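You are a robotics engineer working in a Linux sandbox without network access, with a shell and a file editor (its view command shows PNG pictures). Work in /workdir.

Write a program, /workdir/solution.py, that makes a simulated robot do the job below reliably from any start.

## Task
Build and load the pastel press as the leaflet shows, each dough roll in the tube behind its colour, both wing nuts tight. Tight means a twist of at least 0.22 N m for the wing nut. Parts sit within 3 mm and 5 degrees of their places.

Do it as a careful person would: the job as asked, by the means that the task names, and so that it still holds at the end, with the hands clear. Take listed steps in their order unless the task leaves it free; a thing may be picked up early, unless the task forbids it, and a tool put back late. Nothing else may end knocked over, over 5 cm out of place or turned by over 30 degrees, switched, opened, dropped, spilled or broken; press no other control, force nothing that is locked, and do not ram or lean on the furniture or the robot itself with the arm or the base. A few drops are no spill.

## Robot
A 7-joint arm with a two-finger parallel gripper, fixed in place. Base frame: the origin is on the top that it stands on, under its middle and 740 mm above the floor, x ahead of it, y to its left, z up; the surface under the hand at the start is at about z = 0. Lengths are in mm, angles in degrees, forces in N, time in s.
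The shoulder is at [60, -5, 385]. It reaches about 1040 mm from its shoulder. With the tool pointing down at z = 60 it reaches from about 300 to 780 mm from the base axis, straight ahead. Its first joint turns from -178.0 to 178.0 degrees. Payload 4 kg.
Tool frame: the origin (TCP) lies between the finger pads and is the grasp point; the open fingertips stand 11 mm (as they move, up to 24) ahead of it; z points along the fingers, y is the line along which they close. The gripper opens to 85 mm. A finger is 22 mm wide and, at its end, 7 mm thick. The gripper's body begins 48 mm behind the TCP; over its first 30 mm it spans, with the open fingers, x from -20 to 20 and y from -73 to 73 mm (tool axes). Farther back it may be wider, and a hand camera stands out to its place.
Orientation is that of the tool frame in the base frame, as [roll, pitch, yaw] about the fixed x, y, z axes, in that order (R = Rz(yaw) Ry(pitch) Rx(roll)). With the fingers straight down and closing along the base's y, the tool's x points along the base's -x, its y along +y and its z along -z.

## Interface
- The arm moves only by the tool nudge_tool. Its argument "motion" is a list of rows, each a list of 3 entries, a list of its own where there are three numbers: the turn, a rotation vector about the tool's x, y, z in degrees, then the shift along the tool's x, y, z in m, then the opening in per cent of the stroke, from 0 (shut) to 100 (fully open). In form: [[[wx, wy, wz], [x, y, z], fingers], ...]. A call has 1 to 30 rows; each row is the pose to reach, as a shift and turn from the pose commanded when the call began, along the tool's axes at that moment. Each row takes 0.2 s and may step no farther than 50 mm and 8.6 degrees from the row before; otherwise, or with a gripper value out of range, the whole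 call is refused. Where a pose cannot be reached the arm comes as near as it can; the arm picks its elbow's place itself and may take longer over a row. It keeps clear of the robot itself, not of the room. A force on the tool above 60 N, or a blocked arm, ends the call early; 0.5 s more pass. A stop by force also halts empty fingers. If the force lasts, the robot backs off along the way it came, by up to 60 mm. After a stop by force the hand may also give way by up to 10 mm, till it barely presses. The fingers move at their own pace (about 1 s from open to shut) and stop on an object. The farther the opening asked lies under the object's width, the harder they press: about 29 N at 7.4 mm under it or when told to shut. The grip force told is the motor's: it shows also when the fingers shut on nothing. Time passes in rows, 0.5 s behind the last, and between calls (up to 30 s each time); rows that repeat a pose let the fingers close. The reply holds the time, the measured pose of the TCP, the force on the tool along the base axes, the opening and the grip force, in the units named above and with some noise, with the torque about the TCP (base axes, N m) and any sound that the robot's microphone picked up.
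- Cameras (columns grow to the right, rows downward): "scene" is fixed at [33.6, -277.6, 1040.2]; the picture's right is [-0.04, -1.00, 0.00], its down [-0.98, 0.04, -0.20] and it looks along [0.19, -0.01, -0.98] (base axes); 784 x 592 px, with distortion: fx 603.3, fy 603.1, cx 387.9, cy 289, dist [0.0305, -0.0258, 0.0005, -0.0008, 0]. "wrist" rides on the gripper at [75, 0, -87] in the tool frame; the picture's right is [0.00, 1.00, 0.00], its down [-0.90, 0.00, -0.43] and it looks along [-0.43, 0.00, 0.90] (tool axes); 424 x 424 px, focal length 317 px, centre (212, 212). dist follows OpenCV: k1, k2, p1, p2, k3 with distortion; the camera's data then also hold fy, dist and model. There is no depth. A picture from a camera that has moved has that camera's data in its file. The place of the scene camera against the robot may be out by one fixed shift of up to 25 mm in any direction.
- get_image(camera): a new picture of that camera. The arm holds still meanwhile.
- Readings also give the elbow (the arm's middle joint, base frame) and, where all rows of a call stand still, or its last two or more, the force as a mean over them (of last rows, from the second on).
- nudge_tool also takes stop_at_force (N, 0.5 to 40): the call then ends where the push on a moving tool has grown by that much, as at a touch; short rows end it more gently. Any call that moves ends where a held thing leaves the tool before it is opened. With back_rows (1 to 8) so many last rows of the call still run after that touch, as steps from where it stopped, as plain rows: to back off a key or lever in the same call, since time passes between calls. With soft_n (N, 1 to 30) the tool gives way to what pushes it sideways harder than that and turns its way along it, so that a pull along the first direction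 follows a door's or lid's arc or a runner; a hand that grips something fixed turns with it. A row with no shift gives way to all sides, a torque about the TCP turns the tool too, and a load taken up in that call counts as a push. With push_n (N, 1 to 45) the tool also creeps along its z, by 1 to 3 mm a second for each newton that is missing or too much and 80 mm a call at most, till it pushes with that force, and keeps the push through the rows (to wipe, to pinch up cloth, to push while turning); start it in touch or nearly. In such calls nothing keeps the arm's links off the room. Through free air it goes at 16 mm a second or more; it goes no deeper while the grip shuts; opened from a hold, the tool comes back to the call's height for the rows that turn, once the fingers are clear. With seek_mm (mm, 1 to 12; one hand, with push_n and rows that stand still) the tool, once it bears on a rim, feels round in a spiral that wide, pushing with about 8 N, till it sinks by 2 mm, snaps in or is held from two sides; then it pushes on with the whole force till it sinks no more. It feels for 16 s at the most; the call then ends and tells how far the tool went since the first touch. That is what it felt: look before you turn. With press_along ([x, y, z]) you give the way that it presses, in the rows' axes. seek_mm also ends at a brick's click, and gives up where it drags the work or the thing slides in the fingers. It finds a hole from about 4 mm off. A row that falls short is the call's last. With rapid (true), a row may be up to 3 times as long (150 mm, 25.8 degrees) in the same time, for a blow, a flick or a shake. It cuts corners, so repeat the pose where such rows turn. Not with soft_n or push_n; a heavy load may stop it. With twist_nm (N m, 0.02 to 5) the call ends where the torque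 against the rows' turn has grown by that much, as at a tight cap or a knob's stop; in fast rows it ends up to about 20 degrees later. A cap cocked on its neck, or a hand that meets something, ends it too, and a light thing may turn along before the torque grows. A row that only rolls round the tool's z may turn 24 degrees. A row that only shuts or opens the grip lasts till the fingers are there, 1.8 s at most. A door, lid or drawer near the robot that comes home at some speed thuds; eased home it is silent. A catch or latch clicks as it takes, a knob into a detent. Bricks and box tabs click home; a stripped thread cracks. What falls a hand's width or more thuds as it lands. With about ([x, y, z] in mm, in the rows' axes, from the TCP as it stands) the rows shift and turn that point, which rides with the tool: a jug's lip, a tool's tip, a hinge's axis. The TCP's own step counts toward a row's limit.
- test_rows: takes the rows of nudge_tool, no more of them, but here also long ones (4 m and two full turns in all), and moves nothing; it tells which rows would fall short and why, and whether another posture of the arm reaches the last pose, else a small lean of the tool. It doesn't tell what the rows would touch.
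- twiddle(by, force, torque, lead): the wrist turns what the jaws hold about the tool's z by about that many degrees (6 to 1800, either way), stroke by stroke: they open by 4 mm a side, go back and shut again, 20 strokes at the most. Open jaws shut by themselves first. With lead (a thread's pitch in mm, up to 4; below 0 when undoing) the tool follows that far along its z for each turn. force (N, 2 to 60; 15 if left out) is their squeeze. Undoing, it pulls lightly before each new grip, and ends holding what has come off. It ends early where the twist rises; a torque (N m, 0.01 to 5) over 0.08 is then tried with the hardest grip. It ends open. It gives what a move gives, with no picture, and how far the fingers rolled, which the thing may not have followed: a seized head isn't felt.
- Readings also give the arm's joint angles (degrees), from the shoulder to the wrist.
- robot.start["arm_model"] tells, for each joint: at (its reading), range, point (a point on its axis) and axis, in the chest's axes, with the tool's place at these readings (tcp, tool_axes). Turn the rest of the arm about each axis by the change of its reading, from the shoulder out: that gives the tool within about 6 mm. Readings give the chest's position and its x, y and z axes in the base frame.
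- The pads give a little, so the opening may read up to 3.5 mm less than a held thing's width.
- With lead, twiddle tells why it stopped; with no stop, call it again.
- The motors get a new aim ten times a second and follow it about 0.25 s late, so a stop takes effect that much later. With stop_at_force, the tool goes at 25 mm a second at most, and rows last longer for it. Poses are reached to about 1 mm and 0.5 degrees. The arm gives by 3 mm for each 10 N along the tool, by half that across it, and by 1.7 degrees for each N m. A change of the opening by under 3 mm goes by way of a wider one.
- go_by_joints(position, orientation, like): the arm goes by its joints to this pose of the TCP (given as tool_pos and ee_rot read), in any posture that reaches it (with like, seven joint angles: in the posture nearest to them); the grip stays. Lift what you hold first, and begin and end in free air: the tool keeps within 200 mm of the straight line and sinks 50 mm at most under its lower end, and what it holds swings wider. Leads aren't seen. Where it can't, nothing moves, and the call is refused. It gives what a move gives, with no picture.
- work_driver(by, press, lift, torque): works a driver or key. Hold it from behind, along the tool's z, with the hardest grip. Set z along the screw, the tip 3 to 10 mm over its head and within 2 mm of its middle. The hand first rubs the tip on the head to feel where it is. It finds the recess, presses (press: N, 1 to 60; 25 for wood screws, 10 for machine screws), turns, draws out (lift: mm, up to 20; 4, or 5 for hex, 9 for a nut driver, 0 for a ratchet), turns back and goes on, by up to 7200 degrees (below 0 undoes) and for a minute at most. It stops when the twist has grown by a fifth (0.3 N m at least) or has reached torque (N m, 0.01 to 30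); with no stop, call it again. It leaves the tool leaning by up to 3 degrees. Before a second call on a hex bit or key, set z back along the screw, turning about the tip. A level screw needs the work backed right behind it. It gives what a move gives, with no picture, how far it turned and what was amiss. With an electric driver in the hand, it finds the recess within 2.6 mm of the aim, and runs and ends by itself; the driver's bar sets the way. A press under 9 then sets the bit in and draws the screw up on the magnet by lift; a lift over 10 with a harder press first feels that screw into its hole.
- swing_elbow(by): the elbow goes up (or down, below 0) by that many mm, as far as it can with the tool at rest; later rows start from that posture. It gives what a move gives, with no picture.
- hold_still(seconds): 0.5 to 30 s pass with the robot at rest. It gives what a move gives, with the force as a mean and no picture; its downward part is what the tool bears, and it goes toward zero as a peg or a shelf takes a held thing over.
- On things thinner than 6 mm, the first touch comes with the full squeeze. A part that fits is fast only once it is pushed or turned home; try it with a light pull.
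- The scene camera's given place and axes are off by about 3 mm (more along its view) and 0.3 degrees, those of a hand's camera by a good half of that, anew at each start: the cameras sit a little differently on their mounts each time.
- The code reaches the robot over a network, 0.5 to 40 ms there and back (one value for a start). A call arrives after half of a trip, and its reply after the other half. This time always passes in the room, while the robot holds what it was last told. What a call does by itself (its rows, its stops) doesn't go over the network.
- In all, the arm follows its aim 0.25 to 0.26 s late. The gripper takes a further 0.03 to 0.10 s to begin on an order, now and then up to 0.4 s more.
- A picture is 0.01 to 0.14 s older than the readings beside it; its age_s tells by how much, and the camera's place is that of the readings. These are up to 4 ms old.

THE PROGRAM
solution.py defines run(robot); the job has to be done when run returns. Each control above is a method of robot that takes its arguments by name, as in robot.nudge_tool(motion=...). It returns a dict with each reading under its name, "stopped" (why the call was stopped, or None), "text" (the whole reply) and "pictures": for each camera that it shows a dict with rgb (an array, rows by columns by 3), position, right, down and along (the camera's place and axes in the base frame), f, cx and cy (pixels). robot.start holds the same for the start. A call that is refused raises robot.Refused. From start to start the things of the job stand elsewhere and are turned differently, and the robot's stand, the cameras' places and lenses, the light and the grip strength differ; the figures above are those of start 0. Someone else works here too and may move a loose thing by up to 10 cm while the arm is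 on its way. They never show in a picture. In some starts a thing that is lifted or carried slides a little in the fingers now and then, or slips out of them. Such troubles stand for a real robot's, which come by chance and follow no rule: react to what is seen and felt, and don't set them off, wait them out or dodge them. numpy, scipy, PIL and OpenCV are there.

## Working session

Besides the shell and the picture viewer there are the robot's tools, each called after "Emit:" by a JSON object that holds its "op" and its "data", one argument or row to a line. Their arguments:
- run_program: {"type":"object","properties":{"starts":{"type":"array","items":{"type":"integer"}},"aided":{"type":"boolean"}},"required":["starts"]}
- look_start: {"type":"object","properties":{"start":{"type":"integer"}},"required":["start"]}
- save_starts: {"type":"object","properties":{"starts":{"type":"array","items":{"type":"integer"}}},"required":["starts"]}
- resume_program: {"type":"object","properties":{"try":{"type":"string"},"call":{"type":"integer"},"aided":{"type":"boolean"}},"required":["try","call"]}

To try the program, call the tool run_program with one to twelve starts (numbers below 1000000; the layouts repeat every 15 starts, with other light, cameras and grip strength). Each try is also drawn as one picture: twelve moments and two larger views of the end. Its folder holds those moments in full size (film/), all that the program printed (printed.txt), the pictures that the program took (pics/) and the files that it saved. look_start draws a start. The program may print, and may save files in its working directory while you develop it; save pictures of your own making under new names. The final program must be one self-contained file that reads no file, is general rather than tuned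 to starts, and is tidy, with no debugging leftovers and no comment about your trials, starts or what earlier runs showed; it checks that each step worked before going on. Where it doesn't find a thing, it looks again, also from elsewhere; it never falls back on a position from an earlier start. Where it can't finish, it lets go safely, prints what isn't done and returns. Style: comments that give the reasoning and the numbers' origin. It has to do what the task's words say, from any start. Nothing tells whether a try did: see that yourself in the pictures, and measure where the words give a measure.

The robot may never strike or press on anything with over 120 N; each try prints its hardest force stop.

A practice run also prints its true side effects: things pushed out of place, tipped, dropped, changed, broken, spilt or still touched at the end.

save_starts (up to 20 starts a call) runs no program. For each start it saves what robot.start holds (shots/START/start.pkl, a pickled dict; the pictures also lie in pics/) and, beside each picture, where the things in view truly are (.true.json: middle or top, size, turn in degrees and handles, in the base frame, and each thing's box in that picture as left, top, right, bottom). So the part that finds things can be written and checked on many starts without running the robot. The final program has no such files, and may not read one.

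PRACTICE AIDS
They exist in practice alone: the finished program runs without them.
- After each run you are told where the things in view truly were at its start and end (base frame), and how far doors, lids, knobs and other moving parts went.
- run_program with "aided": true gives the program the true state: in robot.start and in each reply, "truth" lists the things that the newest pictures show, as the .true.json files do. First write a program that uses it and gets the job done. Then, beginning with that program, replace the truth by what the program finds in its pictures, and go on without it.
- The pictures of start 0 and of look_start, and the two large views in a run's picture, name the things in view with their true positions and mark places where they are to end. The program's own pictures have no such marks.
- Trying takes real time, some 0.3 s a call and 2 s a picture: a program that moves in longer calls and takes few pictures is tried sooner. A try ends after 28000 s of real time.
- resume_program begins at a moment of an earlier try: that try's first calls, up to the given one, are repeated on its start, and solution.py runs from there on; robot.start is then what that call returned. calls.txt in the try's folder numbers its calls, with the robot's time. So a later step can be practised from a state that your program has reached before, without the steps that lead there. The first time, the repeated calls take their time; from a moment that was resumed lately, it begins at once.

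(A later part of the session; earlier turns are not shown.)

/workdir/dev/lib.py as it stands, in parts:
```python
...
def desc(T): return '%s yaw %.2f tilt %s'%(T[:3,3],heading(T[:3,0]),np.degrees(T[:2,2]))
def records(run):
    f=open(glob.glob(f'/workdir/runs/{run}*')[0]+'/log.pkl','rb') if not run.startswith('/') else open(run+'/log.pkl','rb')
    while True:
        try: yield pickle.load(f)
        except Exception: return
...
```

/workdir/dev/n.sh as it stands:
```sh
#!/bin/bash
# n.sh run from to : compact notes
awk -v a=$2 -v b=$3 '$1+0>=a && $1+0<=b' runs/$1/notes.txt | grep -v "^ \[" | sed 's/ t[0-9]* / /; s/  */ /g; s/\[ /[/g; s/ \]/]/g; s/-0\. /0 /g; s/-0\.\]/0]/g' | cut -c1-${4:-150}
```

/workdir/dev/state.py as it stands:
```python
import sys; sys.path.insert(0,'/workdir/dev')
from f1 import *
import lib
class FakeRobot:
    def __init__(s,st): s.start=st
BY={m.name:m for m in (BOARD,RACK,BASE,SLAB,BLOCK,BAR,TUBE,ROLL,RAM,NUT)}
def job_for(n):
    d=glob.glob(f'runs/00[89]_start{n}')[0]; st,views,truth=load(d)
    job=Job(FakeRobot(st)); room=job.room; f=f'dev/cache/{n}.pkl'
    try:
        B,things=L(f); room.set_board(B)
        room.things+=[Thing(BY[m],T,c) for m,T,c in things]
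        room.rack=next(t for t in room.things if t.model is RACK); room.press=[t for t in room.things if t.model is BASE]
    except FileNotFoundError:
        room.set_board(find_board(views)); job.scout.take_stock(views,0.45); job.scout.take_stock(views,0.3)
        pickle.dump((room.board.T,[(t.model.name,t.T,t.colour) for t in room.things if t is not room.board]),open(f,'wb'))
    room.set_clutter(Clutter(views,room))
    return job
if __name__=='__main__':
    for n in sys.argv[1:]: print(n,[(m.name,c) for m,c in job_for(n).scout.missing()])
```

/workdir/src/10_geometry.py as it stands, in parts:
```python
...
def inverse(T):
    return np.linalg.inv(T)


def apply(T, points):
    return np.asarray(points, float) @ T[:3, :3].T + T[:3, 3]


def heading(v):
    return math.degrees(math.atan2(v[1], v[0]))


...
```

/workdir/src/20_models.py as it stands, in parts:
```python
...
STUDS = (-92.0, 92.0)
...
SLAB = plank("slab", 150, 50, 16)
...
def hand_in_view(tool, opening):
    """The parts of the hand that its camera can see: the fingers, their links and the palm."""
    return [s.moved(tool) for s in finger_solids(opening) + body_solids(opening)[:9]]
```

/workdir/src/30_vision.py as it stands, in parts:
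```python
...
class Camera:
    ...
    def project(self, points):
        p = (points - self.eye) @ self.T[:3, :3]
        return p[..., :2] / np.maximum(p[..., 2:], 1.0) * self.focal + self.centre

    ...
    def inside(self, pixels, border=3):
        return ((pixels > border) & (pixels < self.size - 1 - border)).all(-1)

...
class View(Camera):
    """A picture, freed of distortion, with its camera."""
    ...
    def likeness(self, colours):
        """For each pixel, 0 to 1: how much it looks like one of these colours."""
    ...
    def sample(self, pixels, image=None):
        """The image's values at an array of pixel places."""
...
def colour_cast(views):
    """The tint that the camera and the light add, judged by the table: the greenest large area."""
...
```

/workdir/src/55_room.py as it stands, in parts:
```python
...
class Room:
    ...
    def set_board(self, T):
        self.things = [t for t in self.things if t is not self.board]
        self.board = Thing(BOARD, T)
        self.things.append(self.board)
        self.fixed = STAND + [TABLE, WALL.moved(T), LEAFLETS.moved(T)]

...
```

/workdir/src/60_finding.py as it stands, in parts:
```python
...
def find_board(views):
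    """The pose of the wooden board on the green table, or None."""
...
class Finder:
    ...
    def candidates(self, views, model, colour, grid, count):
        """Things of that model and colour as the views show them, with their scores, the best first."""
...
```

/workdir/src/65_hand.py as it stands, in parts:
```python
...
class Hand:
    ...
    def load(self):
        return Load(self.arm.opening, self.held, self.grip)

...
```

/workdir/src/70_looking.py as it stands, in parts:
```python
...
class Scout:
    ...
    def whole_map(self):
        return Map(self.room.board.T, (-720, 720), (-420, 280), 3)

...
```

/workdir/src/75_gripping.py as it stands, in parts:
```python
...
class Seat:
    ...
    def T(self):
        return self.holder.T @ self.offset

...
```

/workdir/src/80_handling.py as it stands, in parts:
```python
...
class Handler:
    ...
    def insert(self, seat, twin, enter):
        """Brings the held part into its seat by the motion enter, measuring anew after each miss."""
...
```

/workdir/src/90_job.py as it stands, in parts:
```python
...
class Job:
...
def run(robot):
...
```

```bash
cd /workdir && ls runs | tr '\n' ' ' && ls shots | tr '\n' ' ' && ls dev && cat dev/f1.py dev/f5.py dev/sheet.py && dev/n.sh 015_start5 560 2000 170 | tail -75
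```

```text
002_start5 003_start0 004_start2 005_start5 006_start2 007_start2 008_start15 008_start16 008_start18 009_start17 009_start19 009_start20 009_start21 009_start22 009_start23 009_start24 009_start25 009_start26 009_start27 009_start28 009_start29 010_start2 011_start8 012_start8 013_start2 013_start4 013_start8 013_start9 014_start4 015_start1 015_start10 015_start11 015_start13 015_start2 015_start3 015_start4 015_start5 015_start6 015_start7 015_start8 015_start9 0 1 10 11 12 13 14 2 3 4 5 6 7 8 9 b1.py
b2.py
b3.py
b4.py
base.py
build.sh
c1.py
cache
cam.py
col.py
col2.py
exp1.py
exp2.py
f1.py
f1all.sh
f2.py
f3.py
f4.py
f5.py
f6.py
f7.py
f8.py
j1.py
lib.py
log.py
mont.py
n.sh
p1.py
p2.py
p2all.sh
p3.py
p4.py
rect.py
replay.py
shape.py
sheet.py
state.py
sv.py
t1.py
t2.py
t3.py
xnut.py
import sys; sys.path.insert(0,'/workdir/dev')
from lib import *
import time
def load(d):
    recs=list(records('/workdir/'+d)); st=recs[0][3]
    views=[View(r['pictures']['wrist']) for n,name,kw,r in recs if name=='get_image' and 'wrist' in r['pictures']]
    for v in views: v.hand=hand_in_view(v.tool,85)
    cast=colour_cast(views)
    for v in views: v.tone-=cast.astype('f4')
    truth=list(st['truth'])
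    for r in recs:
        for t in r[3].get('truth',[]):
            if 'nut' in t['name'] and not any(u['centre']==t['centre'] for u in truth): truth.append(t)
    return st,views,truth
if __name__=='__main__':
  for d in sorted(glob.glob('runs/00[89]_*'),key=lambda d:d[-2:]):
    if len(sys.argv)>1 and d[-2:] not in sys.argv[1:]: continue
    st,views,truth=load(d); t0=time.time()
    room=Room(None); B=find_board(views)
    room.set_board(B); f=Finder(room); grid_=Map(B,(-620,620),(-400,250),3)
    out=f'{d[-2:]} board {support(views,BOARD,B,STAND)[0]:.2f}'
    for model,col,n in [(m,None,n) for m,n in ((BASE,1),(RACK,1),(BLOCK,1),(BAR,1),(SLAB,1),(TUBE,4))]+[(ROLL,c,1) for c in DOUGH]+[(RAM,None,4),(NUT,None,2)]:
        c=f.candidates(views,model,col,grid_,n+3); out+=f' |{(col or model.name)[:3]}'
        k=0
        for s,t in c:
            if any(np.linalg.norm(t.middle-u.middle)<14 and u.model is model for u in room.things): continue
            tr=[u for u in truth if model.name in u['name']]
            e=min([np.linalg.norm(t.middle-u['centre']) for u in tr]+[99])
            if k<n:
                room.things.append(t)
                if model is RACK: room.rack=t
                out+=f' {s*100:.0f}'+(f'!{e:.0f}' if e>3.5 and tr else '')+({0:'L',-1:'I'}.get(round(t.T[2,2]),''))
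            elif k==n: out+=f' ({s*100:.0f})'
            k+=1
    print(out,f'{time.time()-t0:.0f}s',flush=True)
    if len(sys.argv)>1: save('v/a.png',grid([draw(v,room.things,1.5 and 2,STAND) for v in views],3))
import sys; sys.path.insert(0,'/workdir/dev')
from state import *
for n in sys.argv[1:]:
    d=glob.glob(f'runs/00[89]_start{n}')[0]; st,views,truth=load(d); t0=time.time()
    job=Job(FakeRobot(st)); room=job.room; room.set_board(find_board(views)); log=[]
    globals()['note']=lambda *a: log.append(a)
    import lib; lib.note=lambda *a: log.append(a)
    job.scout.take_stock(views,SURE); m1=[m.name for m,c in job.scout.missing()]
    job.scout.take_stock(views,LIKELY)
    bad=[]
    for t in room.things[1:]:
        e=min([np.linalg.norm(t.middle-u['centre']) for u in truth if t.model.name in u['name']]+[99])
        if e>6: bad.append((str(t),round(e)))
    sc={}
    for a in log:
        if a[0]=='found': sc.setdefault(a[1].model.name[:4],[]).append(a[2])
    print(n,m1,[m.name for m,c in job.scout.missing()],bad,{k:float(min(v)) for k,v in sc.items()},'%.0fs'%(time.time()-t0),flush=True)
# sheet.py out cols scale file[:x,y,size]...
import sys,cv2,glob,numpy as np
out,cols,sc=sys.argv[1],int(sys.argv[2]),float(sys.argv[3]); ims=[]
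for a in sys.argv[4:]:
    p=a.split(':'); f=sorted(glob.glob(p[0]))[0]; im=cv2.imread(f)
    if len(p)>1:
        x,y,s=map(int,p[1].split(',')); im=im[max(y-s//2,0):y+s//2,max(x-s//2,0):x+s//2]
    im=cv2.resize(im,None,fx=sc,fy=sc,interpolation=cv2.INTER_AREA)
    cv2.putText(im,f.split('runs/')[-1][4:].replace('start',''),(3,14),0,0.45,(255,0,255)); ims.append(im)
h=max(i.shape[0] for i in ims);w=max(i.shape[1] for i in ims)
W=np.zeros((h*((len(ims)+cols-1)//cols),w*cols,3),'u1')
for k,i in enumerate(ims): W[k//cols*h:k//cols*h+i.shape[0],k%cols*w:k%cols*w+i.shape[1]]=i
cv2.imwrite(out,W)
591 travel short None [102.8 37.7 -36.7 98.1 19.2 81.8 -175.3]
591 straighten [102.8 37.7 -36.7 98.1 19.2 81.8 -175.3]
593 travel short None [102.8 37.7 -36.7 98.1 19.2 81.8 -175.3]
593 TROUBLE the arm can't get there
595 press 0.76 [-0.11 -0.37 0.04] T[0.4 0. 0] t2
597 press 0.65 [-0.4 0.23 0.59] T[0.7 0.4 0] t2
597 check wing nut 0.77 [0.24 0.1 -1.45 -0.02 -0.18 -2.07] T?
601 straighten [56.5 61.1 -89.7 105.2 36.3 78.9 84.4]
602 TROUBLE there is no free way
602 straighten [56.5 61.1 -89.7 105.2 36.3 78.9 84.4]
605 straighten [42.7 55.9 -88.7 112.9 34.5 64.7 67.1]
609 straighten [-45.9 37.6 -35.9 92.5 23.3 32.8 3.3]
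614 straighten [-22. 16.1 -49.3 129. -19.6 43.8 108.4]
623 straighten [-48.2 27.7 47.1 135.9 -66.3 60.8 111.2]
628 measure press 0.80 [329.88 -198.65 5.29] yaw -16.33 tilt [-2.1 -0.89] [0.22 0.52 0.69 0.07 0 -0.61]
628 missing [] []
628 -- wing nut 19.91 True [[0. 0. -1.]
631 hover wing nut 0.65 [0.63 -0.44 -0.87 0. 0. -0.87] T?
635 closed 22.00 [-0.19 0.12 -0.07] [-1.07 -0.18 -0.29 0.3 0.1 0.13]
636 gripped 0.61 0.61 c0.66 [-0.45 -0.21 0. -0.03 0 0.02] T?
637 lifted 22.00 [0.16 -0.05 -0.08] [-0.03 -0.02 -0.03]
640 in hand 0.62 0.62 c0.24 [0. -0.03 0.04 -0.07 -0.02 -0.02] T?
640 press 0.70 [-0.1 0.3 0.01] T[0.7 -0.3 -0.7] t2
646 on stud -1.64 [-0.4 -0.3 1.1] [-77.5 69.6 -84.5 110. 73. 76. 122.6]
647 threading -59.78 -2.26 [-6.54 -1.01 4.19] [0.04 0.13 0.05] [-71.6 50.8 -60.3 109.7 54.8 53.2 6.2] None
648 threading 69.94 -3.33 [-3. -0.06 3.33] [0.05 0.05 0.04] [-50.5 36.3 -23.3 110.5 20.1 36. -92.6] None
649 threading 200.21 -3.43 [-3.42 -0.89 3.35] [0.01 0.07 0.01] [-15.1 35.5 27.5 112.1 -29. 38. -176.7] None
651 pulled [-0.3 -0.5 0.4] stopped in row 7: the force on the tool 
654 straighten [-61.3 40.8 -40.2 110.4 37. 40.9 -37.6]
655 TROUBLE the wing nut slipped out of the fingers
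655 straighten [-63.7 35.7 -43.9 107.5 31.1 47.2 -33.]
659 press 0.65 [0.34 0.51 -1.8] T[0.7 -1.6 -0.7] t2
661 press 0.60 [-0.04 -1.51 1.26] T[0.3 -2.1 -0.7] t2
661 check wing nut 0.54 [-1.13 0.3 -1.44 -1.53 0.01 1.11] T?
679 measure press 0.90 [330.32 -200.09 4.64] yaw -16.80 tilt [-2.06 -0.28] [0.66 -0.57 -0.65 -0.59 -0.12 0.05]
679 missing [] []
682 press 0.50 [-0.29 -0.7 1.07] T[0.2 -0.6 -0.1] t2
687 stroke 179.60 47.10 47.10 [0.62 -1.08 0.15] -0.03 [25.6 -51.3] [0.1 0.4 -0.5] None
692 stroke 180.00 47.20 47.20 [0.9 -0.41 0.67] -0.01 [24. -53.2] [0.6 0.4 -0.6] None
697 stroke 179.80 47.50 47.30 [0.21 -0.92 -0.94] -0.04 [22.4 -54.] [0. -0.2 -0.4] None
702 stroke 180.10 47.30 47.30 [0.7 -0.68 0.08] -0.02 [24.2 -53.2] [0.3 0.3 -0.7] None
707 stroke 180.10 47.60 47.60 [3.53 0.5 -0.1] 0.03 [23.3 -53.6] [0.6 0.4 -0.8] None
712 stroke 180.50 47.70 47.70 [3.44 0.05 -0.05] 0.05 [20.6 -56.9] [1.2 0.6 -0.5] None
717 stroke 180.60 47.50 47.50 [-2.57 -3.15 0.14] -0.01 [22.5 -55.6] [-1.4 -0.7 -0.9] None
722 stroke 180.50 47.50 47.50 [3.91 1.83 0.05] 0.02 [20.7 -57.] [0.8 0. -0.6] None
727 stroke 180.50 47.80 47.80 [3.36 1.26 0.49] 0.00 [20. -58.7] [1.3 0.7 -0.3] None
732 stroke 179.89 47.30 47.30 [0.66 -1.01 0.] -0.01 [17.1 -61.] [-0.1 -0.1 -0.5] None
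737 stroke 79.56 47.60 47.60 [-0.47 -0.41 0.17] -0.04 [-5.9 1.4] [0. 0. -0.3] None
743 press 0.68 [-0.02 -1.87 -0.89] T[1. 0 -0.1] t2
748 stroke 180.10 47.30 47.30 [1.35 -0.74 0.09] 0.00 [17.7 -78.7] [-0.2 -0.3 -0.7] None
753 stroke 180.10 47.30 47.30 [0.25 -0.44 -0.91] 0.00 [4.7 -90.6] [-0.1 0.3 -0.8] None
758 stroke 180.00 47.30 47.30 [0.23 -0.46 -0.08] -0.01 [2. -94.9] [-0.1 -0.1 -0.8] None
763 stroke 180.11 47.30 47.30 [1.32 2.05 -0.12] -0.03 [1.6 -94.] [1.1 0.7 -0.7] None
768 stroke 180.10 47.80 47.80 [1.2 1.43 0.2] -0.06 [1.9 -94.6] [0.4 0.1 -0.8] None
773 stroke 180.30 47.50 47.50 [0.47 0.96 0.18] -0.06 [-2.1 -98.1] [0.5 1.2 -0.5] None
778 stroke 180.01 47.20 47.50 [-1.32 -0.8 0.35] -0.01 [0.5 -95.8] [-0.5 0.3 -0.9] None
783 stroke 180.10 47.70 47.70 [3.19 0.26 0.03] 0.05 [-1.5 -99.3] [0.9 0.5 -0.8] None
788 stroke 180.20 47.70 47.70 [-1.38 0.85 -0.1] -0.02 [2.4 -93.9] [-0.1 0.2 -0.8] None
793 stroke 180.30 47.90 47.90 [2.9 1.8 0.18] 0.03 [2. -95.] [0.9 0.5 -1.] None
798 stroke 79.17 47.50 47.50 [-0.06 -0.89 0.12] -0.02 [-42.3 -36.2] [-0.1 -0.1 -0.3] None
802 straighten [-64.9 37.8 -45.9 108.3 35.2 47.3 -35.7]
806 press 0.56 [0.48 0.04 0.02] T[2.1 1.7 -0.1] t2
811 stroke 84.44 47.50 47.50 [-2.7 -0.17 -0.4] 0.06 [21.2 -41.7] [-0.3 0. -0.4] None
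816 stroke 60.67 47.90 47.90 [-1.5 0.8 0.2] -0.19 [-8.1 30.9] [-0.1 0.2 -0.2] stopped in row 21: the torque grew by th
819 tighten 145.11 124.89 T?
822 press 0.59 [-0.16 0.09 -0.17] T[1.6 1.8 -0.1] t2
827 stroke 12.60 47.70 47.70 [-0.1 0.7 0.5] -0.16 [4.4 -4.6] [-0.1 0. 0.] stopped in row 5: the torque grew by the
830 tighten 12.60 257.59 T?
833 press 0.60 [0.29 0.31 0.09] T[1.7 1.6 -0.1] t2
838 stroke 1.60 47.60 47.60 [1.1 0.1 0.5] -0.42 [-6.8 32.3] [0.4 -0.1 0.] stopped in row 2: the torque grew by the
841 tighten 1.60 123.30 T?
844 press 0.59 [-0.11 -0.23 -0.09] T[1.4 1.4 -0.1] t2
849 stroke 1.90 47.40 47.40 [0.6 -0.5 1.4] -0.18 [6.7 -4.8] [0. -0.1 0.] stopped in row 2: the torque grew by the
852 tighten 1.90 255.69 T?
853 END real 3158 cpu 228
```

```bash
cd /workdir && grep -E "^(815|816|817|826|827|828|837|838|839|848|849|850) " runs/015_start5/log.txt | cut -c1-520; tail -3 runs/015_start5/printed.txt; ls runs/015_start5 | grep -v jpg; python3 - <<'P'
import json,glob
t=json.load(open(glob.glob('/workdir/shots/0/pics/*scene.true.json')[0]))
print(type(t)); 
for x in (t if isinstance(t,list) else t.get('things',t)): 
    if 'base' in x['name'] or 'nut' in x['name']: print(x)
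P
```

```text
815 nudge_tool {'rows': 2, 'last': [[0.0, 0.0, 0.0], [0.0, 0.0, 0.0], 32.9]} => t: 1675.8 | tool_pos: [236.2, -175.1, 156.8] | ee_rot: [178.3, -1.4, 52.4] | contact_force: [-1.0, -0.1, 1.3] | mean force: [-0.55, 0.12, 0.3] | wrist_torque: [0.02, 0.03, 0.03] | grip_width: 47.9 | finger_force: 32.4 | joint angles: [-63.9, 25.3, -21.5, 142.4, 31.5, 14.4, 66.2]
816 nudge_tool {'twist_nm': 0.33, 'rows': 30, 'last': [[0.0, 0.0, 83.6], [0.0, 0.0, 0.0], 32.9]} => t: 1682.5 | tool_pos: [236.1, -174.9, 156.6] | ee_rot: [-179.6, -2.3, -8.3] | contact_force: [-1.5, 0.8, 0.2] | wrist_torque: [0.03, -0.01, -0.19] | grip_width: 47.9 | finger_force: 32.0 | joint angles: [-53.7, 23.8, -8.1, 142.9, 7.3, 12.1, 30.9] | stopped in row 21: the torque grew by the amount asked; the commanded pose is now the measured one
817 nudge_tool {'rows': 2, 'last': [[0.0, 0.0, 0.0], [0.0, 0.0, 0.0], 68.2]} => t: 1683.6 | tool_pos: [236.1, -174.8, 156.5] | ee_rot: [-179.6, -2.3, -7.7] | contact_force: [0.0, -0.3, -0.4] | mean force: [-0.13, 0.25, 0.08] | wrist_torque: [-0.02, -0.03, -0.01] | grip_width: 58.3 | finger_force: 0.1 | joint angles: [-53.8, 23.8, -8.3, 142.9, 7.6, 12.1, 31.2]
826 nudge_tool {'rows': 2, 'last': [[0.0, 0.0, 0.0], [0.0, 0.0, 0.0], 32.9]} => t: 1697.2 | tool_pos: [412.9, -228.4, 162.8] | ee_rot: [-178.6, -1.4, -32.7] | contact_force: [-1.2, -2.0, 0.3] | mean force: [-1.09, -1.04, 0.63] | wrist_torque: [-0.09, -0.02, 0.04] | grip_width: 47.7 | finger_force: 31.6 | joint angles: [-33.6, 34.2, 0.9, 111.7, -3.6, 32.8, 4.6]
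827 nudge_tool {'twist_nm': 0.33, 'rows': 30, 'last': [[0.0, 0.0, 84.0], [0.0, 0.0, 0.0], 32.9]} => t: 1699.7 | tool_pos: [412.8, -228.4, 162.8] | ee_rot: [-178.4, -1.1, -45.3] | contact_force: [-0.1, 0.7, 0.5] | wrist_torque: [0.02, -0.05, -0.16] | grip_width: 47.7 | finger_force: 31.4 | joint angles: [-31.0, 34.2, 4.4, 111.8, -7.2, 33.0, -4.6] | stopped in row 5: the torque grew by the amount asked; the commanded pose is now the measured one
828 nudge_tool {'rows': 2, 'last': [[0.0, 0.0, 0.0], [0.0, 0.0, 0.0], 68.2]} => t: 1700.8 | tool_pos: [412.8, -228.4, 162.7] | ee_rot: [-178.3, -1.1, -44.7] | contact_force: [-0.5, 0.1, -0.2] | mean force: [-0.22, -0.05, 0.11] | wrist_torque: [0.01, -0.01, 0.01] | grip_width: 58.6 | finger_force: 0.0 | joint angles: [-31.2, 34.2, 4.2, 111.8, -7.1, 33.0, -4.1]
837 nudge_tool {'rows': 2, 'last': [[0.0, 0.0, 0.0], [0.0, 0.0, 0.0], 32.9]} => t: 1714.7 | tool_pos: [236.6, -174.9, 156.6] | ee_rot: [-179.4, -2.2, -8.3] | contact_force: [-0.1, -1.5, 0.0] | mean force: [-0.5, -0.72, 0.69] | wrist_torque: [-0.03, 0.06, 0.06] | grip_width: 47.6 | finger_force: 32.1 | joint angles: [-53.0, 23.6, -7.2, 142.8, 4.9, 12.4, 33.3]
838 nudge_tool {'twist_nm': 0.33, 'rows': 30, 'last': [[0.0, 0.0, 84.0], [0.0, 0.0, 0.0], 32.9]} => t: 1715.6 | tool_pos: [237.0, -175.0, 156.6] | ee_rot: [-179.4, -2.3, -9.9] | contact_force: [1.1, 0.1, 0.5] | wrist_torque: [-0.01, 0.0, -0.42] | grip_width: 47.6 | finger_force: 32.4 | joint angles: [-52.6, 23.6, -6.8, 142.8, 4.3, 12.3, 32.3] | stopped in row 2: the torque grew by the amount asked; the commanded pose is now the measured one
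839 nudge_tool {'rows': 2, 'last': [[0.0, 0.0, 0.0], [0.0, 0.0, 0.0], 68.2]} => t: 1716.7 | tool_pos: [236.9, -174.8, 156.5] | ee_rot: [-179.4, -2.2, -9.1] | contact_force: [-0.1, 0.0, 0.5] | mean force: [0.01, 0.1, -0.1] | wrist_torque: [0.02, 0.0, -0.01] | grip_width: 58.4 | finger_force: 0.1 | joint angles: [-52.7, 23.6, -7.0, 142.8, 4.6, 12.3, 32.8]
848 nudge_tool {'rows': 2, 'last': [[0.0, 0.0, 0.0], [0.0, 0.0, 0.0], 32.9]} => t: 1730.5 | tool_pos: [412.8, -228.4, 163.1] | ee_rot: [-178.4, -1.3, -45.6] | contact_force: [-1.9, -1.1, 1.1] | mean force: [-1.15, -0.91, 0.73] | wrist_torque: [0.04, -0.01, -0.07] | grip_width: 47.4 | finger_force: 31.6 | joint angles: [-29.7, 34.1, 6.1, 112.1, -8.7, 32.8, -3.5]
849 nudge_tool {'twist_nm': 0.33, 'rows': 30, 'last': [[0.0, 0.0, 84.0], [0.0, 0.0, 0.0], 32.9]} => t: 1731.4 | tool_pos: [412.8, -228.5, 163.1] | ee_rot: [-178.4, -1.1, -47.5] | contact_force: [0.6, -0.5, 1.4] | wrist_torque: [-0.03, 0.02, -0.18] | grip_width: 47.4 | finger_force: 32.0 | joint angles: [-29.4, 34.1, 6.7, 112.0, -9.3, 33.0, -4.8] | stopped in row 2: the torque grew by the amount asked; the commanded pose is now the measured one
850 nudge_tool {'rows': 2, 'last': [[0.0, 0.0, 0.0], [0.0, 0.0, 0.0], 68.2]} => t: 1732.5 | tool_pos: [412.8, -228.5, 163.0] | ee_rot: [-178.4, -1.1, -46.9] | contact_force: [-0.3, 0.9, 0.6] | mean force: [-0.13, -0.09, 0.17] | wrist_torque: [0.0, 0.04, -0.02] | grip_width: 58.3 | finger_force: 0.0 | joint angles: [-29.5, 34.1, 6.5, 111.9, -9.2, 33.0, -4.4]
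there is no free way
the wing nut slipped out of the fingers
The press is built and loaded, both wing nuts tight.
calls.txt
film
film.png
log.pkl
log.txt
notes.txt
pics
printed.txt
solution.py
<class 'dict'>
{'name': 'pastel press base', 'centre': [150.0, -217.0, 76.0], 'size': [220.0, 110.0, 140.0], 'yaw': -156.0, 'tilt': 2, 'foot_top_z': [2.0, 150.0], 'box': [284, 263, 398, 407]}
```

```bash
cd /workdir && python3 dev/sheet.py v/a.png 3 0.8 shots/0/pics/000_scene.png shots/12/pics/000_scene.png shots/14/pics/000_scene.png && cat > dev/g1.py <<'P'
import sys; sys.path.insert(0,'/workdir/dev')
from state import *
for n in range(15,30):
    job=job_for(n); r=job.room; b=r.press[0]; sh=r.kinematics.shoulder
    loc=inverse(r.board.T)@b.T
    print(n%15,'centre r %.0f'%np.hypot(*(b.T[:2,3]-sh[:2])),'studs',[round(np.hypot(*(apply(b.T,(x,0,0))-sh)[:2])) for x in STUDS],'bearing %.0f'%heading(b.T[:3,3]-sh),'in board',loc[:3,3].round(0),'yaw %.0f'%heading(loc[:3,0]),'tilt',np.degrees(b.T[:2,2]).round(1),'shoulder in board',apply(inverse(r.board.T),sh)[:2].round(0))
P
python3 dev/g1.py
```

```text
0 centre r 234 studs [250, 253] bearing -67 in board [ -34. -110.    5.] yaw -66 tilt [-1.9 -0.2] shoulder in board [-249. -203.]
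1 centre r 353 studs [276, 435] bearing -15 in board [ -0. -45.  10.] yaw 0 tilt [ 0.3 -0.1] shoulder in board [-307. -218.]
2 centre r 356 studs [280, 438] bearing -16 in board [  1. -44.   8.] yaw 0 tilt [ 0.1 -0.1] shoulder in board [-308. -220.]
3 centre r 455 studs [371, 541] bearing 6 in board [ 160. -214.   -8.] yaw -16 tilt [1.  0.1] shoulder in board [-292. -264.]
4 centre r 301 studs [345, 282] bearing -66 in board [-67. -96.   9.] yaw -87 tilt [-1.   0.1] shoulder in board [-342. -219.]
5 centre r 340 studs [258, 427] bearing -37 in board [  29. -169.    4.] yaw 31 tilt [-2.1 -0.8] shoulder in board [-307. -220.]
6 centre r 334 studs [369, 321] bearing 28 in board [   3. -106.    6.] yaw -77 tilt [-0.2 -1.5] shoulder in board [-291. -264.]
7 centre r 361 studs [293, 438] bearing 37 in board [ -2. -45.   6.] yaw 0 tilt [0.5 0.1] shoulder in board [-290. -263.]
8 centre r 472 studs [441, 517] bearing -11 in board [ -75. -169.    4.] yaw 104 tilt [-0.6  2.7] shoulder in board [ 389. -260.]
9 centre r 476 studs [564, 390] bearing 71 in board [ -0. -45.   8.] yaw -0 tilt [0.  0.1] shoulder in board [ 449. -202.]
10 centre r 335 studs [374, 317] bearing 23 in board [  28. -128.    5.] yaw -83 tilt [ 0.  -2.8] shoulder in board [-274. -272.]
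11 centre r 313 studs [284, 363] bearing -70 in board [-57. -97.   7.] yaw 84 tilt [-1.4 -1.4] shoulder in board [-350. -204.]
12 centre r 252 studs [184, 332] bearing 25 in board [ -12. -156.    5.] yaw 59 tilt [-0.6 -2.2] shoulder in board [-240. -262.]
13 centre r 305 studs [293, 342] bearing -74 in board [ -46. -112.   -1.] yaw 90 tilt [-1.2  0.1] shoulder in board [-340. -193.]
14 centre r 259 studs [231, 312] bearing -13 in board [-38. -84.   5.] yaw 95 tilt [ 0.4 -1.6] shoulder in board [-258. -221.]
```

View /workdir/v/a.png

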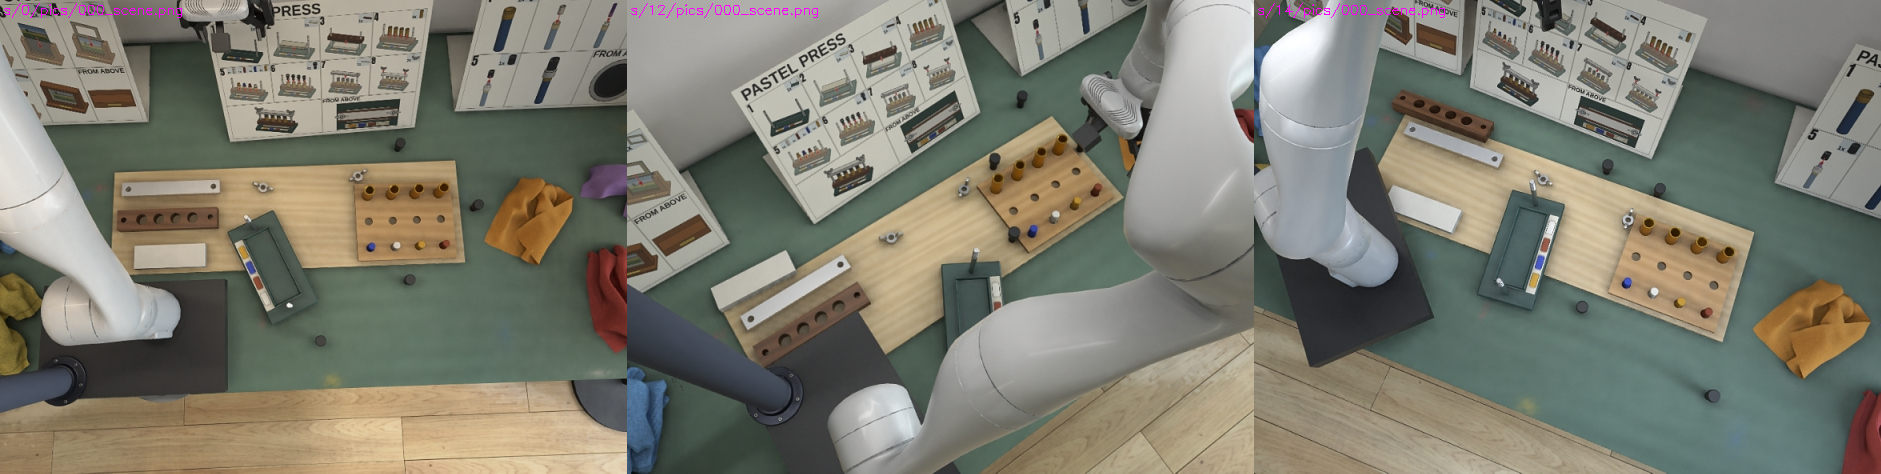

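View /workdir/start0/pics/000_scene.png

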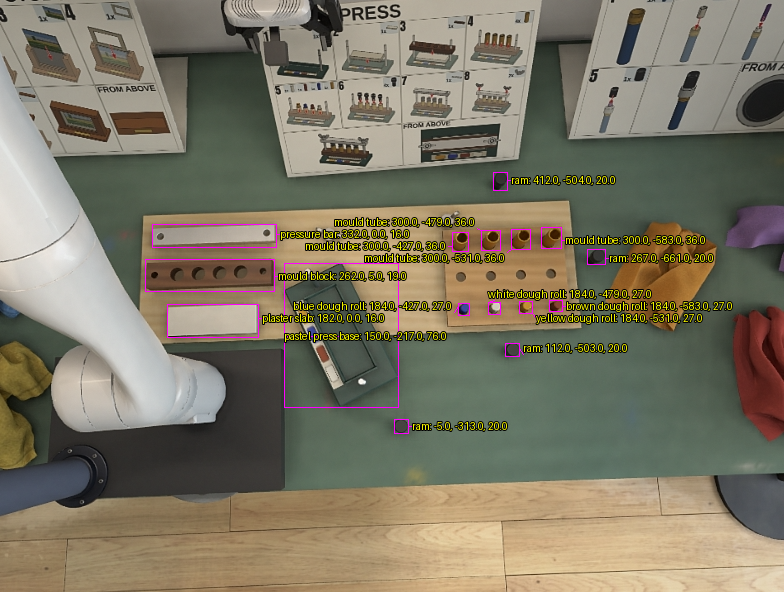

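```bash
cd /workdir && for s in 1 6 13; do echo "== $s"; grep -E "slab|TROUBLE" runs/015_start$s/notes.txt | sed 's/  */ /g' | cut -c1-130 | head -14; done; ls runs/015_start1/*survey*
```

```text
== 1
12 t22 found slab 0.47 [338.04 386.53 0.03] yaw -45.03 tilt [ 0. -0.]
21 t69 missing [] [('slab', 'T[-116.2 -445.9 5.6] t4')]
21 t69 -- slab inf True None
21 t69 TROUBLE the slab can't be gripped where it is
40 t129 gone slab
53 t160 missing ['slab'] []
53 t160 TROUBLE no slab is to be found
58 t176 check slab 0.00 [ 1.74 -0.3 -5.11 -1.1 1.58 0.04] T[-179.1 38. -15.4] t4
91 t240 missing ['slab'] []
91 t240 TROUBLE no slab is to be found
95 t252 check slab 0.00 [ 0.75 1.03 -3.05 3.86 -0.2 0.03] T[-178.9 36.8 -17.6] t4
130 t316 found slab 0.32 [280.1 449.81 0. ] yaw -45.00 tilt [0. 0.]
130 t316 missing [] [('slab', 'T[ -58.1 -507.8 6. ] t4')]
130 t316 -- slab 71.55 False [[ 0. -0.1 -0.99]
== 6
12 t23 found slab 0.79 [196.19 132.53 10.83] yaw 90.49 tilt [16.4 -2.48]
22 t77 -- slab 73.57 False [[ -0.14 -0.1 -0.98]
26 t108 hover slab 0.08 [ 17.62 -6.96 -13.3 1.27 -0.62 -2.34] T[ 2.9 -106. 9.5] t0
28 t112 confirm slab 0.14 T[ -2.6 -96.3 -1. ] t0
28 t112 TROUBLE the slab isn't where it was
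33 t119 check slab 0.00 [-0.47 -0.05 -2.15 -0.73 0.16 -0.12] T[-154.1 -108.3 -22.4] t0
51 t149 found slab 0.82 [200.48 46.23 0.46] yaw 88.82 tilt [-0.01 -0.02]
51 t149 -- slab 79.28 False [[ 0.41 0. -0.91]
54 t169 hover slab 0.85 [ 0.66 0.34 -1.05 0. -0.06 0.17] T[-0.8 1.4 0.6] t0
68 t200 -- slab 26.64 True [[-0.14 0. -0.99]
71 t204 hover slab 0.92 [-1.56 0.45 -0.64 0. -0.01 -0.18] T[-0.9 0.3 0.6] t0
91 t242 check slab 0.59 [ 0.19 0.84 -0.08 0. 0. -0.03] T[-0.4 0.4 -0.5] t1
253 t563 TROUBLE the white roll doesn't sit in its place
331 t717 TROUBLE the yellow roll doesn't go in
== 13
11 t19 found slab 0.61 [171.3 -88.35 8.75] yaw -89.50 tilt [-0. 0.]
17 t60 -- slab 76.80 False [[ 0.28 0. -0.96]
20 t88 hover slab 0.93 [ 1.07 -0.29 -1.15 0.02 -0.13 -0.04] T[-0.3 -2.1 0.8] t0
33 t114 -- slab 26.76 True [[-0.14 0. -0.99]
36 t118 hover slab 0.29 [ 0.01 0.1 -0.46 -0. -0. -0. ] T[ 4.6 -62.7 0.5] t0
38 t120 confirm slab 0.26 T[ 5.1 -66.7 0.2] t0
38 t120 TROUBLE the slab isn't where it was
45 t133 check slab 0.00 [ 0.46 -1.42 -1.39 3.21 -0.06 -0.17] T[-101.9 -232.1 -23.7] t0
63 t160 found slab 0.92 [ 44.36 -523.22 -0.35] yaw -85.20 tilt [ 0. -0.]
63 t160 -- slab 26.87 True [[-0.14 0. -0.99]
66 t176 hover slab 0.94 [ 0.42 -0.34 -0.15 -0.01 -0. 0.06] T[-0.7 -0.2 0.5] t0
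85 t212 check slab 0.90 [ 0.24 0.79 0.04 -0. -0. -0.18] T[-0.8 0.4 1.8] t6
239 t534 TROUBLE the white roll doesn't sit in its place
321 t714 TROUBLE no white roll is to be found
runs/015_start1/s0021_survey.jpg
runs/015_start1/s0053_survey.jpg
runs/015_start1/s0091_survey.jpg
runs/015_start1/s0130_survey.jpg
runs/015_start1/s0207_survey.jpg
runs/015_start1/s0237_survey.jpg
runs/015_start1/s0316_survey.jpg
runs/015_start1/s0522_survey.jpg
runs/015_start1/s0644_survey.jpg
runs/015_start1/s0686_survey.jpg
runs/015_start1/s0706_survey.jpg
runs/015_start1/s0741_survey.jpg
runs/015_start1/s0761_survey.jpg
runs/015_start1/s0781_survey.jpg
runs/015_start1/s0802_survey.jpg
runs/015_start1/s0825_survey.jpg
```

```bash
cd /workdir && python3 dev/sheet.py v/a.png 1 0.55 runs/015_start1/s0021_survey.jpg; python3 -c "
import cv2; print(cv2.imread('/workdir/v/a.png').shape)"
```

```text
(1399, 1399, 3)
```

View /workdir/v/a.png

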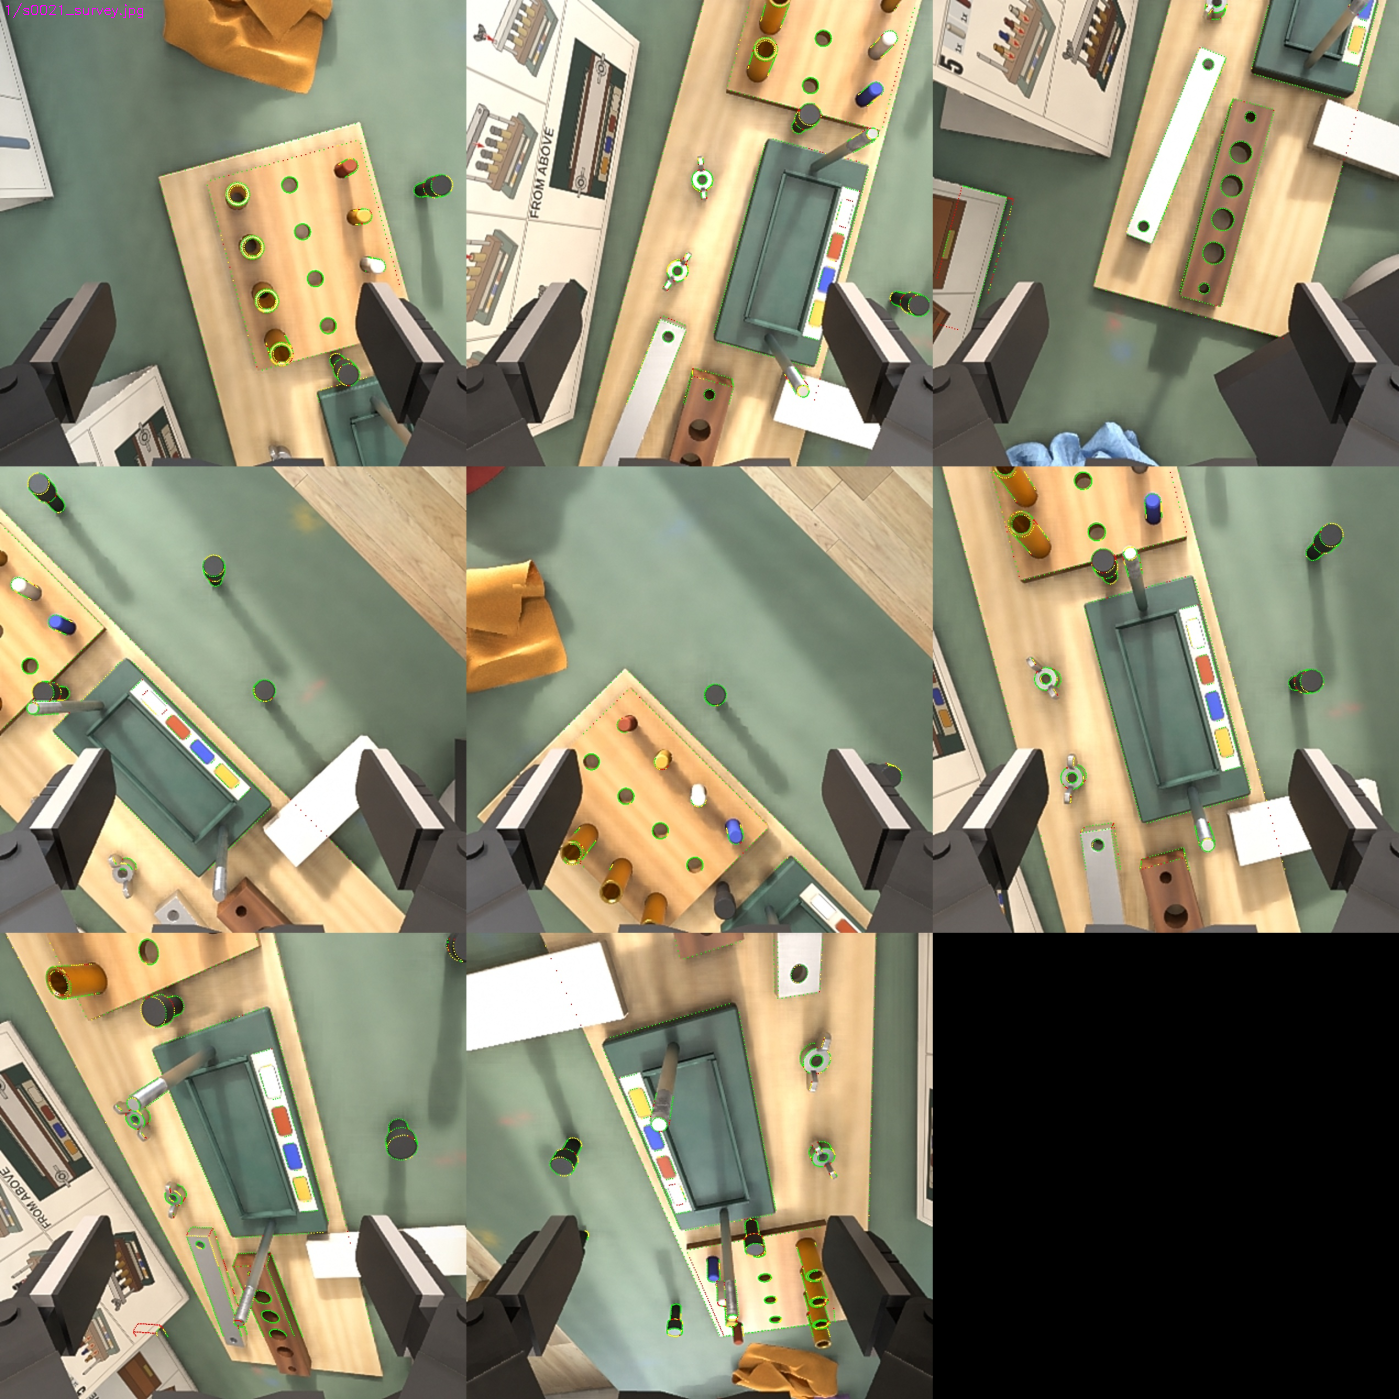

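```bash
cd /workdir && cat > dev/f9.py <<'P'
# survey of recorded runs, offline: f9.py run [run...]
import sys; sys.path.insert(0,'/workdir/dev')
from state import *
import lib
def load2(run,upto=12):
    recs=list(islice(records(run if run.startswith('/') else '/workdir/runs/'+run),upto+1)); st=recs[0][3]
    views=[]; op=85
    for n,name,kw,r in recs:
        if name=='get_image' and 'wrist' in r['pictures']:
            v=View(r['pictures']['wrist']); v.hand=hand_in_view(v.tool,85); views.append(v)
    cast=colour_cast(views)
    for v in views: v.remove_cast(cast) if hasattr(v,'remove_cast') else v.tone.__isub__(cast)
    truth=list(st['truth'])
    for r in recs:
        for t in r[3].get('truth',[]):
            if not any(u['centre']==t['centre'] for u in truth): truth.append(t)
    return st,views,truth,cast
if __name__=='__main__':
    st,views,truth,cast=load2(sys.argv[1]); print(cast,len(views))
    job=Job(FakeRobot(st)); room=job.room; room.set_board(find_board(views))
    tr=[t for t in truth if 'slab' in t['name']][0]; print(tr)
    for v in views:
        p=v.project(np.array([tr['centre']])+(0,0,8)); print(v.inside(p),v.sample(p,v.rgb),v.sample(p,v.tone),v.sample(p,v.likeness(('white',))))
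    for s,t in job.scout.finder.candidates(views,SLAB,None,job.scout.whole_map(),4): print(round(s,2),desc(t.T))
P
python3 dev/f9.py 015_start1
```

```text
[ 0.    0.07 -0.05] 5
{'name': 'plaster slab', 'centre': [222.0, -58.0, 14.0], 'size': [150.0, 50.0, 16.0], 'yaw': -138.0, 'tilt': 4, 'foot_top_z': [0.0, 27.0]}
[False] [[75. 72. 70.]] [[ 4.39 -0.03  0.03]] [0.]
[ True] [[253.66 254.5  253.66]] [[ 5.57 -0.07  0.05]] [0.37]
[ True] [[252.09 249.8  245.  ]] [[ 5.55 -0.06  0.03]] [0.64]
[ True] [[255.   255.   254.99]] [[ 5.57 -0.07  0.05]] [0.4]
[False] [[82. 75. 71.]] [[4.43 0.01 0.01]] [0.]
0.47 [338.04 386.53   0.03] yaw -45.03 tilt [ 0. -0.]
0.41 [636.46  -5.03  -0.04] yaw -40.13 tilt [-0.01 -0.01]
0.31 [423.29 239.26  -0.  ] yaw 51.95 tilt [-0.  0.]
0.29 [552.36  65.51   0.02] yaw -39.96 tilt [-0.01 -0.01]
```

```bash
cd /workdir && for s in 1 2 3 4 6 7 8 9 10 11 13; do echo "== $s $(grep TROUBLE runs/015_start$s/notes.txt | sed 's/ t[0-9]* TROUBLE//; s/the //g' | awk '{n=$1; $1=""; if(!($0 in c)){o[++k]=$0; f[$0]=n}; c[$0]++} END{for(i=1;i<=k;i++) printf "%s%s x%d; ", f[o[i]], o[i], c[o[i]]}')"; done; n=$(grep -m1 "no place to set" runs/015_start4/notes.txt | cut -d' ' -f1); dev/n.sh 015_start4 $((n-45)) $((n+2)) 150
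```

```text
== 1 21 slab can't be gripped where it is x1; 53 no slab is to be found x2; 136 slab isn't where it was x2; 180 arm can't get there x1; 184 there is no free way x2; 293 block doesn't lie right in fingers x1; 482 white roll doesn't sit in its place x1; 617 brown roll doesn't go in x1; 665 white roll can't be gripped where it is x8; 
== 2 138 tube slipped out of fingers x1; 245 white roll doesn't lie right in fingers x1; 315 white roll doesn't sit in its place x1; 373 white roll can't be gripped where it is x8; 
== 3 178 white roll doesn't lie right in fingers x2; 300 white roll doesn't sit in its place x1; 347 white roll can't be gripped where it is x5; 423 there is no free way x2; 
== 4 406 wing nut slipped out of fingers x1; 578 wing nut doesn't go in x3; 892 there is no place to set wing nut down x4; 
== 6 28 slab isn't where it was x1; 253 white roll doesn't sit in its place x1; 331 yellow roll doesn't go in x1; 405 white roll can't be gripped where it is x6; 533 there is no free way x2; 
== 7 202 white roll doesn't lie right in fingers x1; 244 white roll doesn't sit in its place x1; 310 no white roll is to be found x1; 346 there is no free way x2; 372 white roll can't be gripped where it is x5; 
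== 8 156 tube doesn't lie right in fingers x1; 244 white roll doesn't sit in its place x1; 276 there is no free way x1; 341 white roll can't be gripped where it is x8; 
== 9 212 white roll doesn't lie right in fingers x8; 
== 10 431 wing nut slipped out of fingers x2; 471 there is no free way x5; 565 arm can't get there x1; 
== 11 220 white roll doesn't sit in its place x1; 301 white roll can't be gripped where it is x6; 353 no white roll is to be found x2; 
== 13 38 slab isn't where it was x1; 239 white roll doesn't sit in its place x1; 321 no white roll is to be found x1; 357 white roll can't be gripped where it is x7; 
849 on stud 10.60 [-0.2 0.3 1.6] [-99.8 56. -78.2 122.3 64.9 62.7 121.7]
850 threading -101.09 7.61 [1.4 1.3 0.2] [0.04 -0.08 0.01] [-92.7 41.2 -58.2 122.9 51.5 44.4 46.8] stopped in row 8: the torque grew by the
854 straighten [-24.5 26.2 37.4 124.1 -27.8 37. 26.4]
858 in hand 0.32 0.32 c0.06 [-0.01 0.06 -1.03 0.03 0. 0.02] T[1.9 0.1 -43.9] t1
858 press 0.56 [0. -0.05 -0.02] T[0.7 0.7 0.2] t1
863 on stud 11.67 [-0.2 0.1 0.6] [-99.6 76.4 -98.1 123.2 74.9 88.2 110.6]
864 threading -97.29 8.68 [0.1 0.5 1.4] [0.02 -0.01 0.04] [-100.7 62.8 -84.9 123.4 69.6 70.5 24.1] stopped in row 8: the torque grew by the
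870 in hand 0.34 0.34 c0.07 [-0.01 0.06 0. 0.05 0. 0.05] T[1.5 0.1 -42.2] t1
870 press 0.59 [0.39 -0.36 0.04] T[0.7 0.6 0.2] t1
875 on stud 11.25 [-0.5 -0.1 0.7] [-100.7 64.3 -86.9 123.1 70. 72.8 115.9]
876 threading -86.98 8.84 [1. -0.8 1.3] [-0.01 -0.02 -0.02] [-96.9 46.9 -67.4 123.5 59. 50.9 24.9] stopped in row 9: the torque grew by the
882 in hand 0.33 0.33 c0.10 [-0.01 0.03 -0.32 -0.03 0.01 -0.06] T[1.6 -0.2 -42.8] t1
882 press 0.62 [-0.2 0.23 -0.05] T[1.1 0.3 0.2] t1
887 on stud 13.51 [0.3 0.1 -0.6] [-101.2 58.6 -81.7 122.9 66.8 65.9 120.2]
888 threading -91.48 10.26 [1.1 0.7 0.3] [0.02 0.01 0.02] [-94. 42.1 -60.2 122.9 53. 45.5 36.] stopped in row 8: the torque grew by the
892 TROUBLE the wing nut doesn't go in
892 TROUBLE there is no place to set the wing nut down
892 TROUBLE there is no place to set the wing nut down
892 TROUBLE there is no place to set the wing nut down
892 TROUBLE there is no place to set the wing nut down
```

```bash
cd /workdir && dev/n.sh 015_start8 140 158 150; echo; cat runs/015_start*/notes.txt | grep -E "in hand|gripped" | awk '{print $3=="in"?"lifted":"gripped", ($3=="in"?$6:$5)}' | awk '$2<0.42{print}' | sort | uniq -c | tr '\n' ';'; grep -E "in hand 0.[0-9]+ 0.[0-2]|gripped 0.[0-9]+ 0.[0-2]" runs/015_start*/notes.txt | sed 's/  */ /g' | cut -c1-150
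```

```text
142 in hand 0.51 0.51 c0.73 [-0.01 0.08 -0.07 -0.06 0. 0.] T[0.1 0.9 0.5] t2
142 press 0.64 [1.67 0.39 0.56] T[1. -1. -0.5] t2
142 holder [0.82 -0.03 -0.03 0 0 -0.09]
145 blocked 21.11 [-0.1 -0.2 -0.5]
146 seek 19.28 None [1.41 1.15 -0.01 0.29 -0.04 -1.39]
147 down 19.30 False [1.2 -0.1 1.3] [-0.5 0.15]
154 measure press 0.82 [521.67 -94.34 5.28] yaw -76.65 tilt [-0.72 2.27] [0.22 1.05 0.2 0. 0.05 -0.54]
156 in hand 0.28 0.28 c0.63 [0.01 0.17 0.8 -0.49 0.01 0.01] T[0.4 -0.4 1.9] t13
156 TROUBLE the tube doesn't lie right in the fingers
158 in hand 0.32 0.32 c0.76 [0 0.05 -1.71 -0.37 0.02 0.] T[-1.8 -0.8 -0.2] t10

      1 gripped 0.31;      1 gripped 0.35;      2 gripped 0.36;      1 gripped 0.40;      1 gripped 0.41;      1 lifted 0.24;      3 lifted 0.28;      1 lifted 0.30;      3 lifted 0.31;      4 lifted 0.32;      2 lifted 0.33;      4 lifted 0.34;      1 lifted 0.35;      5 lifted 0.36;      1 lifted 0.37;      2 lifted 0.38;      1 lifted 0.39;      7 lifted 0.40;      2 lifted 0.41;runs/015_start1/notes.txt:619 t1320 in hand 0.28 0.28 c0.68 [-0. 0.02 -0.09 -0.02 -0. -0. ] T[1.6 1.5 0.6] t5
runs/015_start6/notes.txt:334 t728 in hand 0.24 0.24 c0.47 [ 0. 0.04 0.14 -0. 0. 0. ] T[2.1 3.4 0.4] t10
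runs/015_start8/notes.txt:156 t394 in hand 0.28 0.28 c0.63 [ 0.01 0.17 0.8 -0.49 0.01 0.01] T[ 0.4 -0.4 1.9] t13
runs/015_start9/notes.txt:276 t597 in hand 0.28 0.28 c0.53 [-0.01 -0.12 -0.79 0.11 -0.01 -0. ] T[-0.4 -0.6 -0.5] t1
```

```bash
cd /workdir && grep -h REFUSED runs/015_start*/log.txt | cut -d' ' -f2- | cut -c1-160 | sort | uniq -c | sort -rn | head; grep -c go_by_joints runs/015_start*/log.txt | tr '\n' ' '; echo; grep -E "^(600|601|602|603|604) " runs/015_start5/log.txt | sed 's/contact_force.*joint angles/J/; s/np.float64//g' | cut -c1-330
```

```text
     36 go_by_joints REFUSED it found no way there; nothing moved
runs/015_start1/log.txt:35 runs/015_start10/log.txt:28 runs/015_start11/log.txt:11 runs/015_start13/log.txt:8 runs/015_start2/log.txt:23 runs/015_start3/log.txt:32 runs/015_start4/log.txt:34 runs/015_start5/log.txt:33 runs/015_start6/log.txt:18 runs/015_start7/log.txt:19 runs/015_start8/log.txt:17 runs/015_start9/log.txt:13 
600 nudge_tool {'rows': 5, 'last': [[2.3, 0.7, -22.4], [52.03, 15.03, 17.73], 16.5]} => t: 1247.3 | tool_pos: [-90.5, 287.3, 279.2] | ee_rot: [179.9, -25.7, -120.0] | J: [56.5, 61.1, -89.7, 105.2, 36.3, 78.9, 84.4]
601 get_image {'camera': 'wrist'} => taken
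602 go_by_joints REFUSED it found no way there; nothing moved
603 go_by_joints REFUSED it found no way there; nothing moved
604 nudge_tool {'rows': 7, 'last': [[-12.9, -0.2, 27.1], [-23.66, -15.39, -11.14], 16.5]} => t: 1249.7 | tool_pos: [-64.2, 303.0, 277.8] | ee_rot: [179.9, -25.3, -149.7] | J: [42.7, 55.9, -88.7, 112.9, 34.5, 64.7, 67.1]
```

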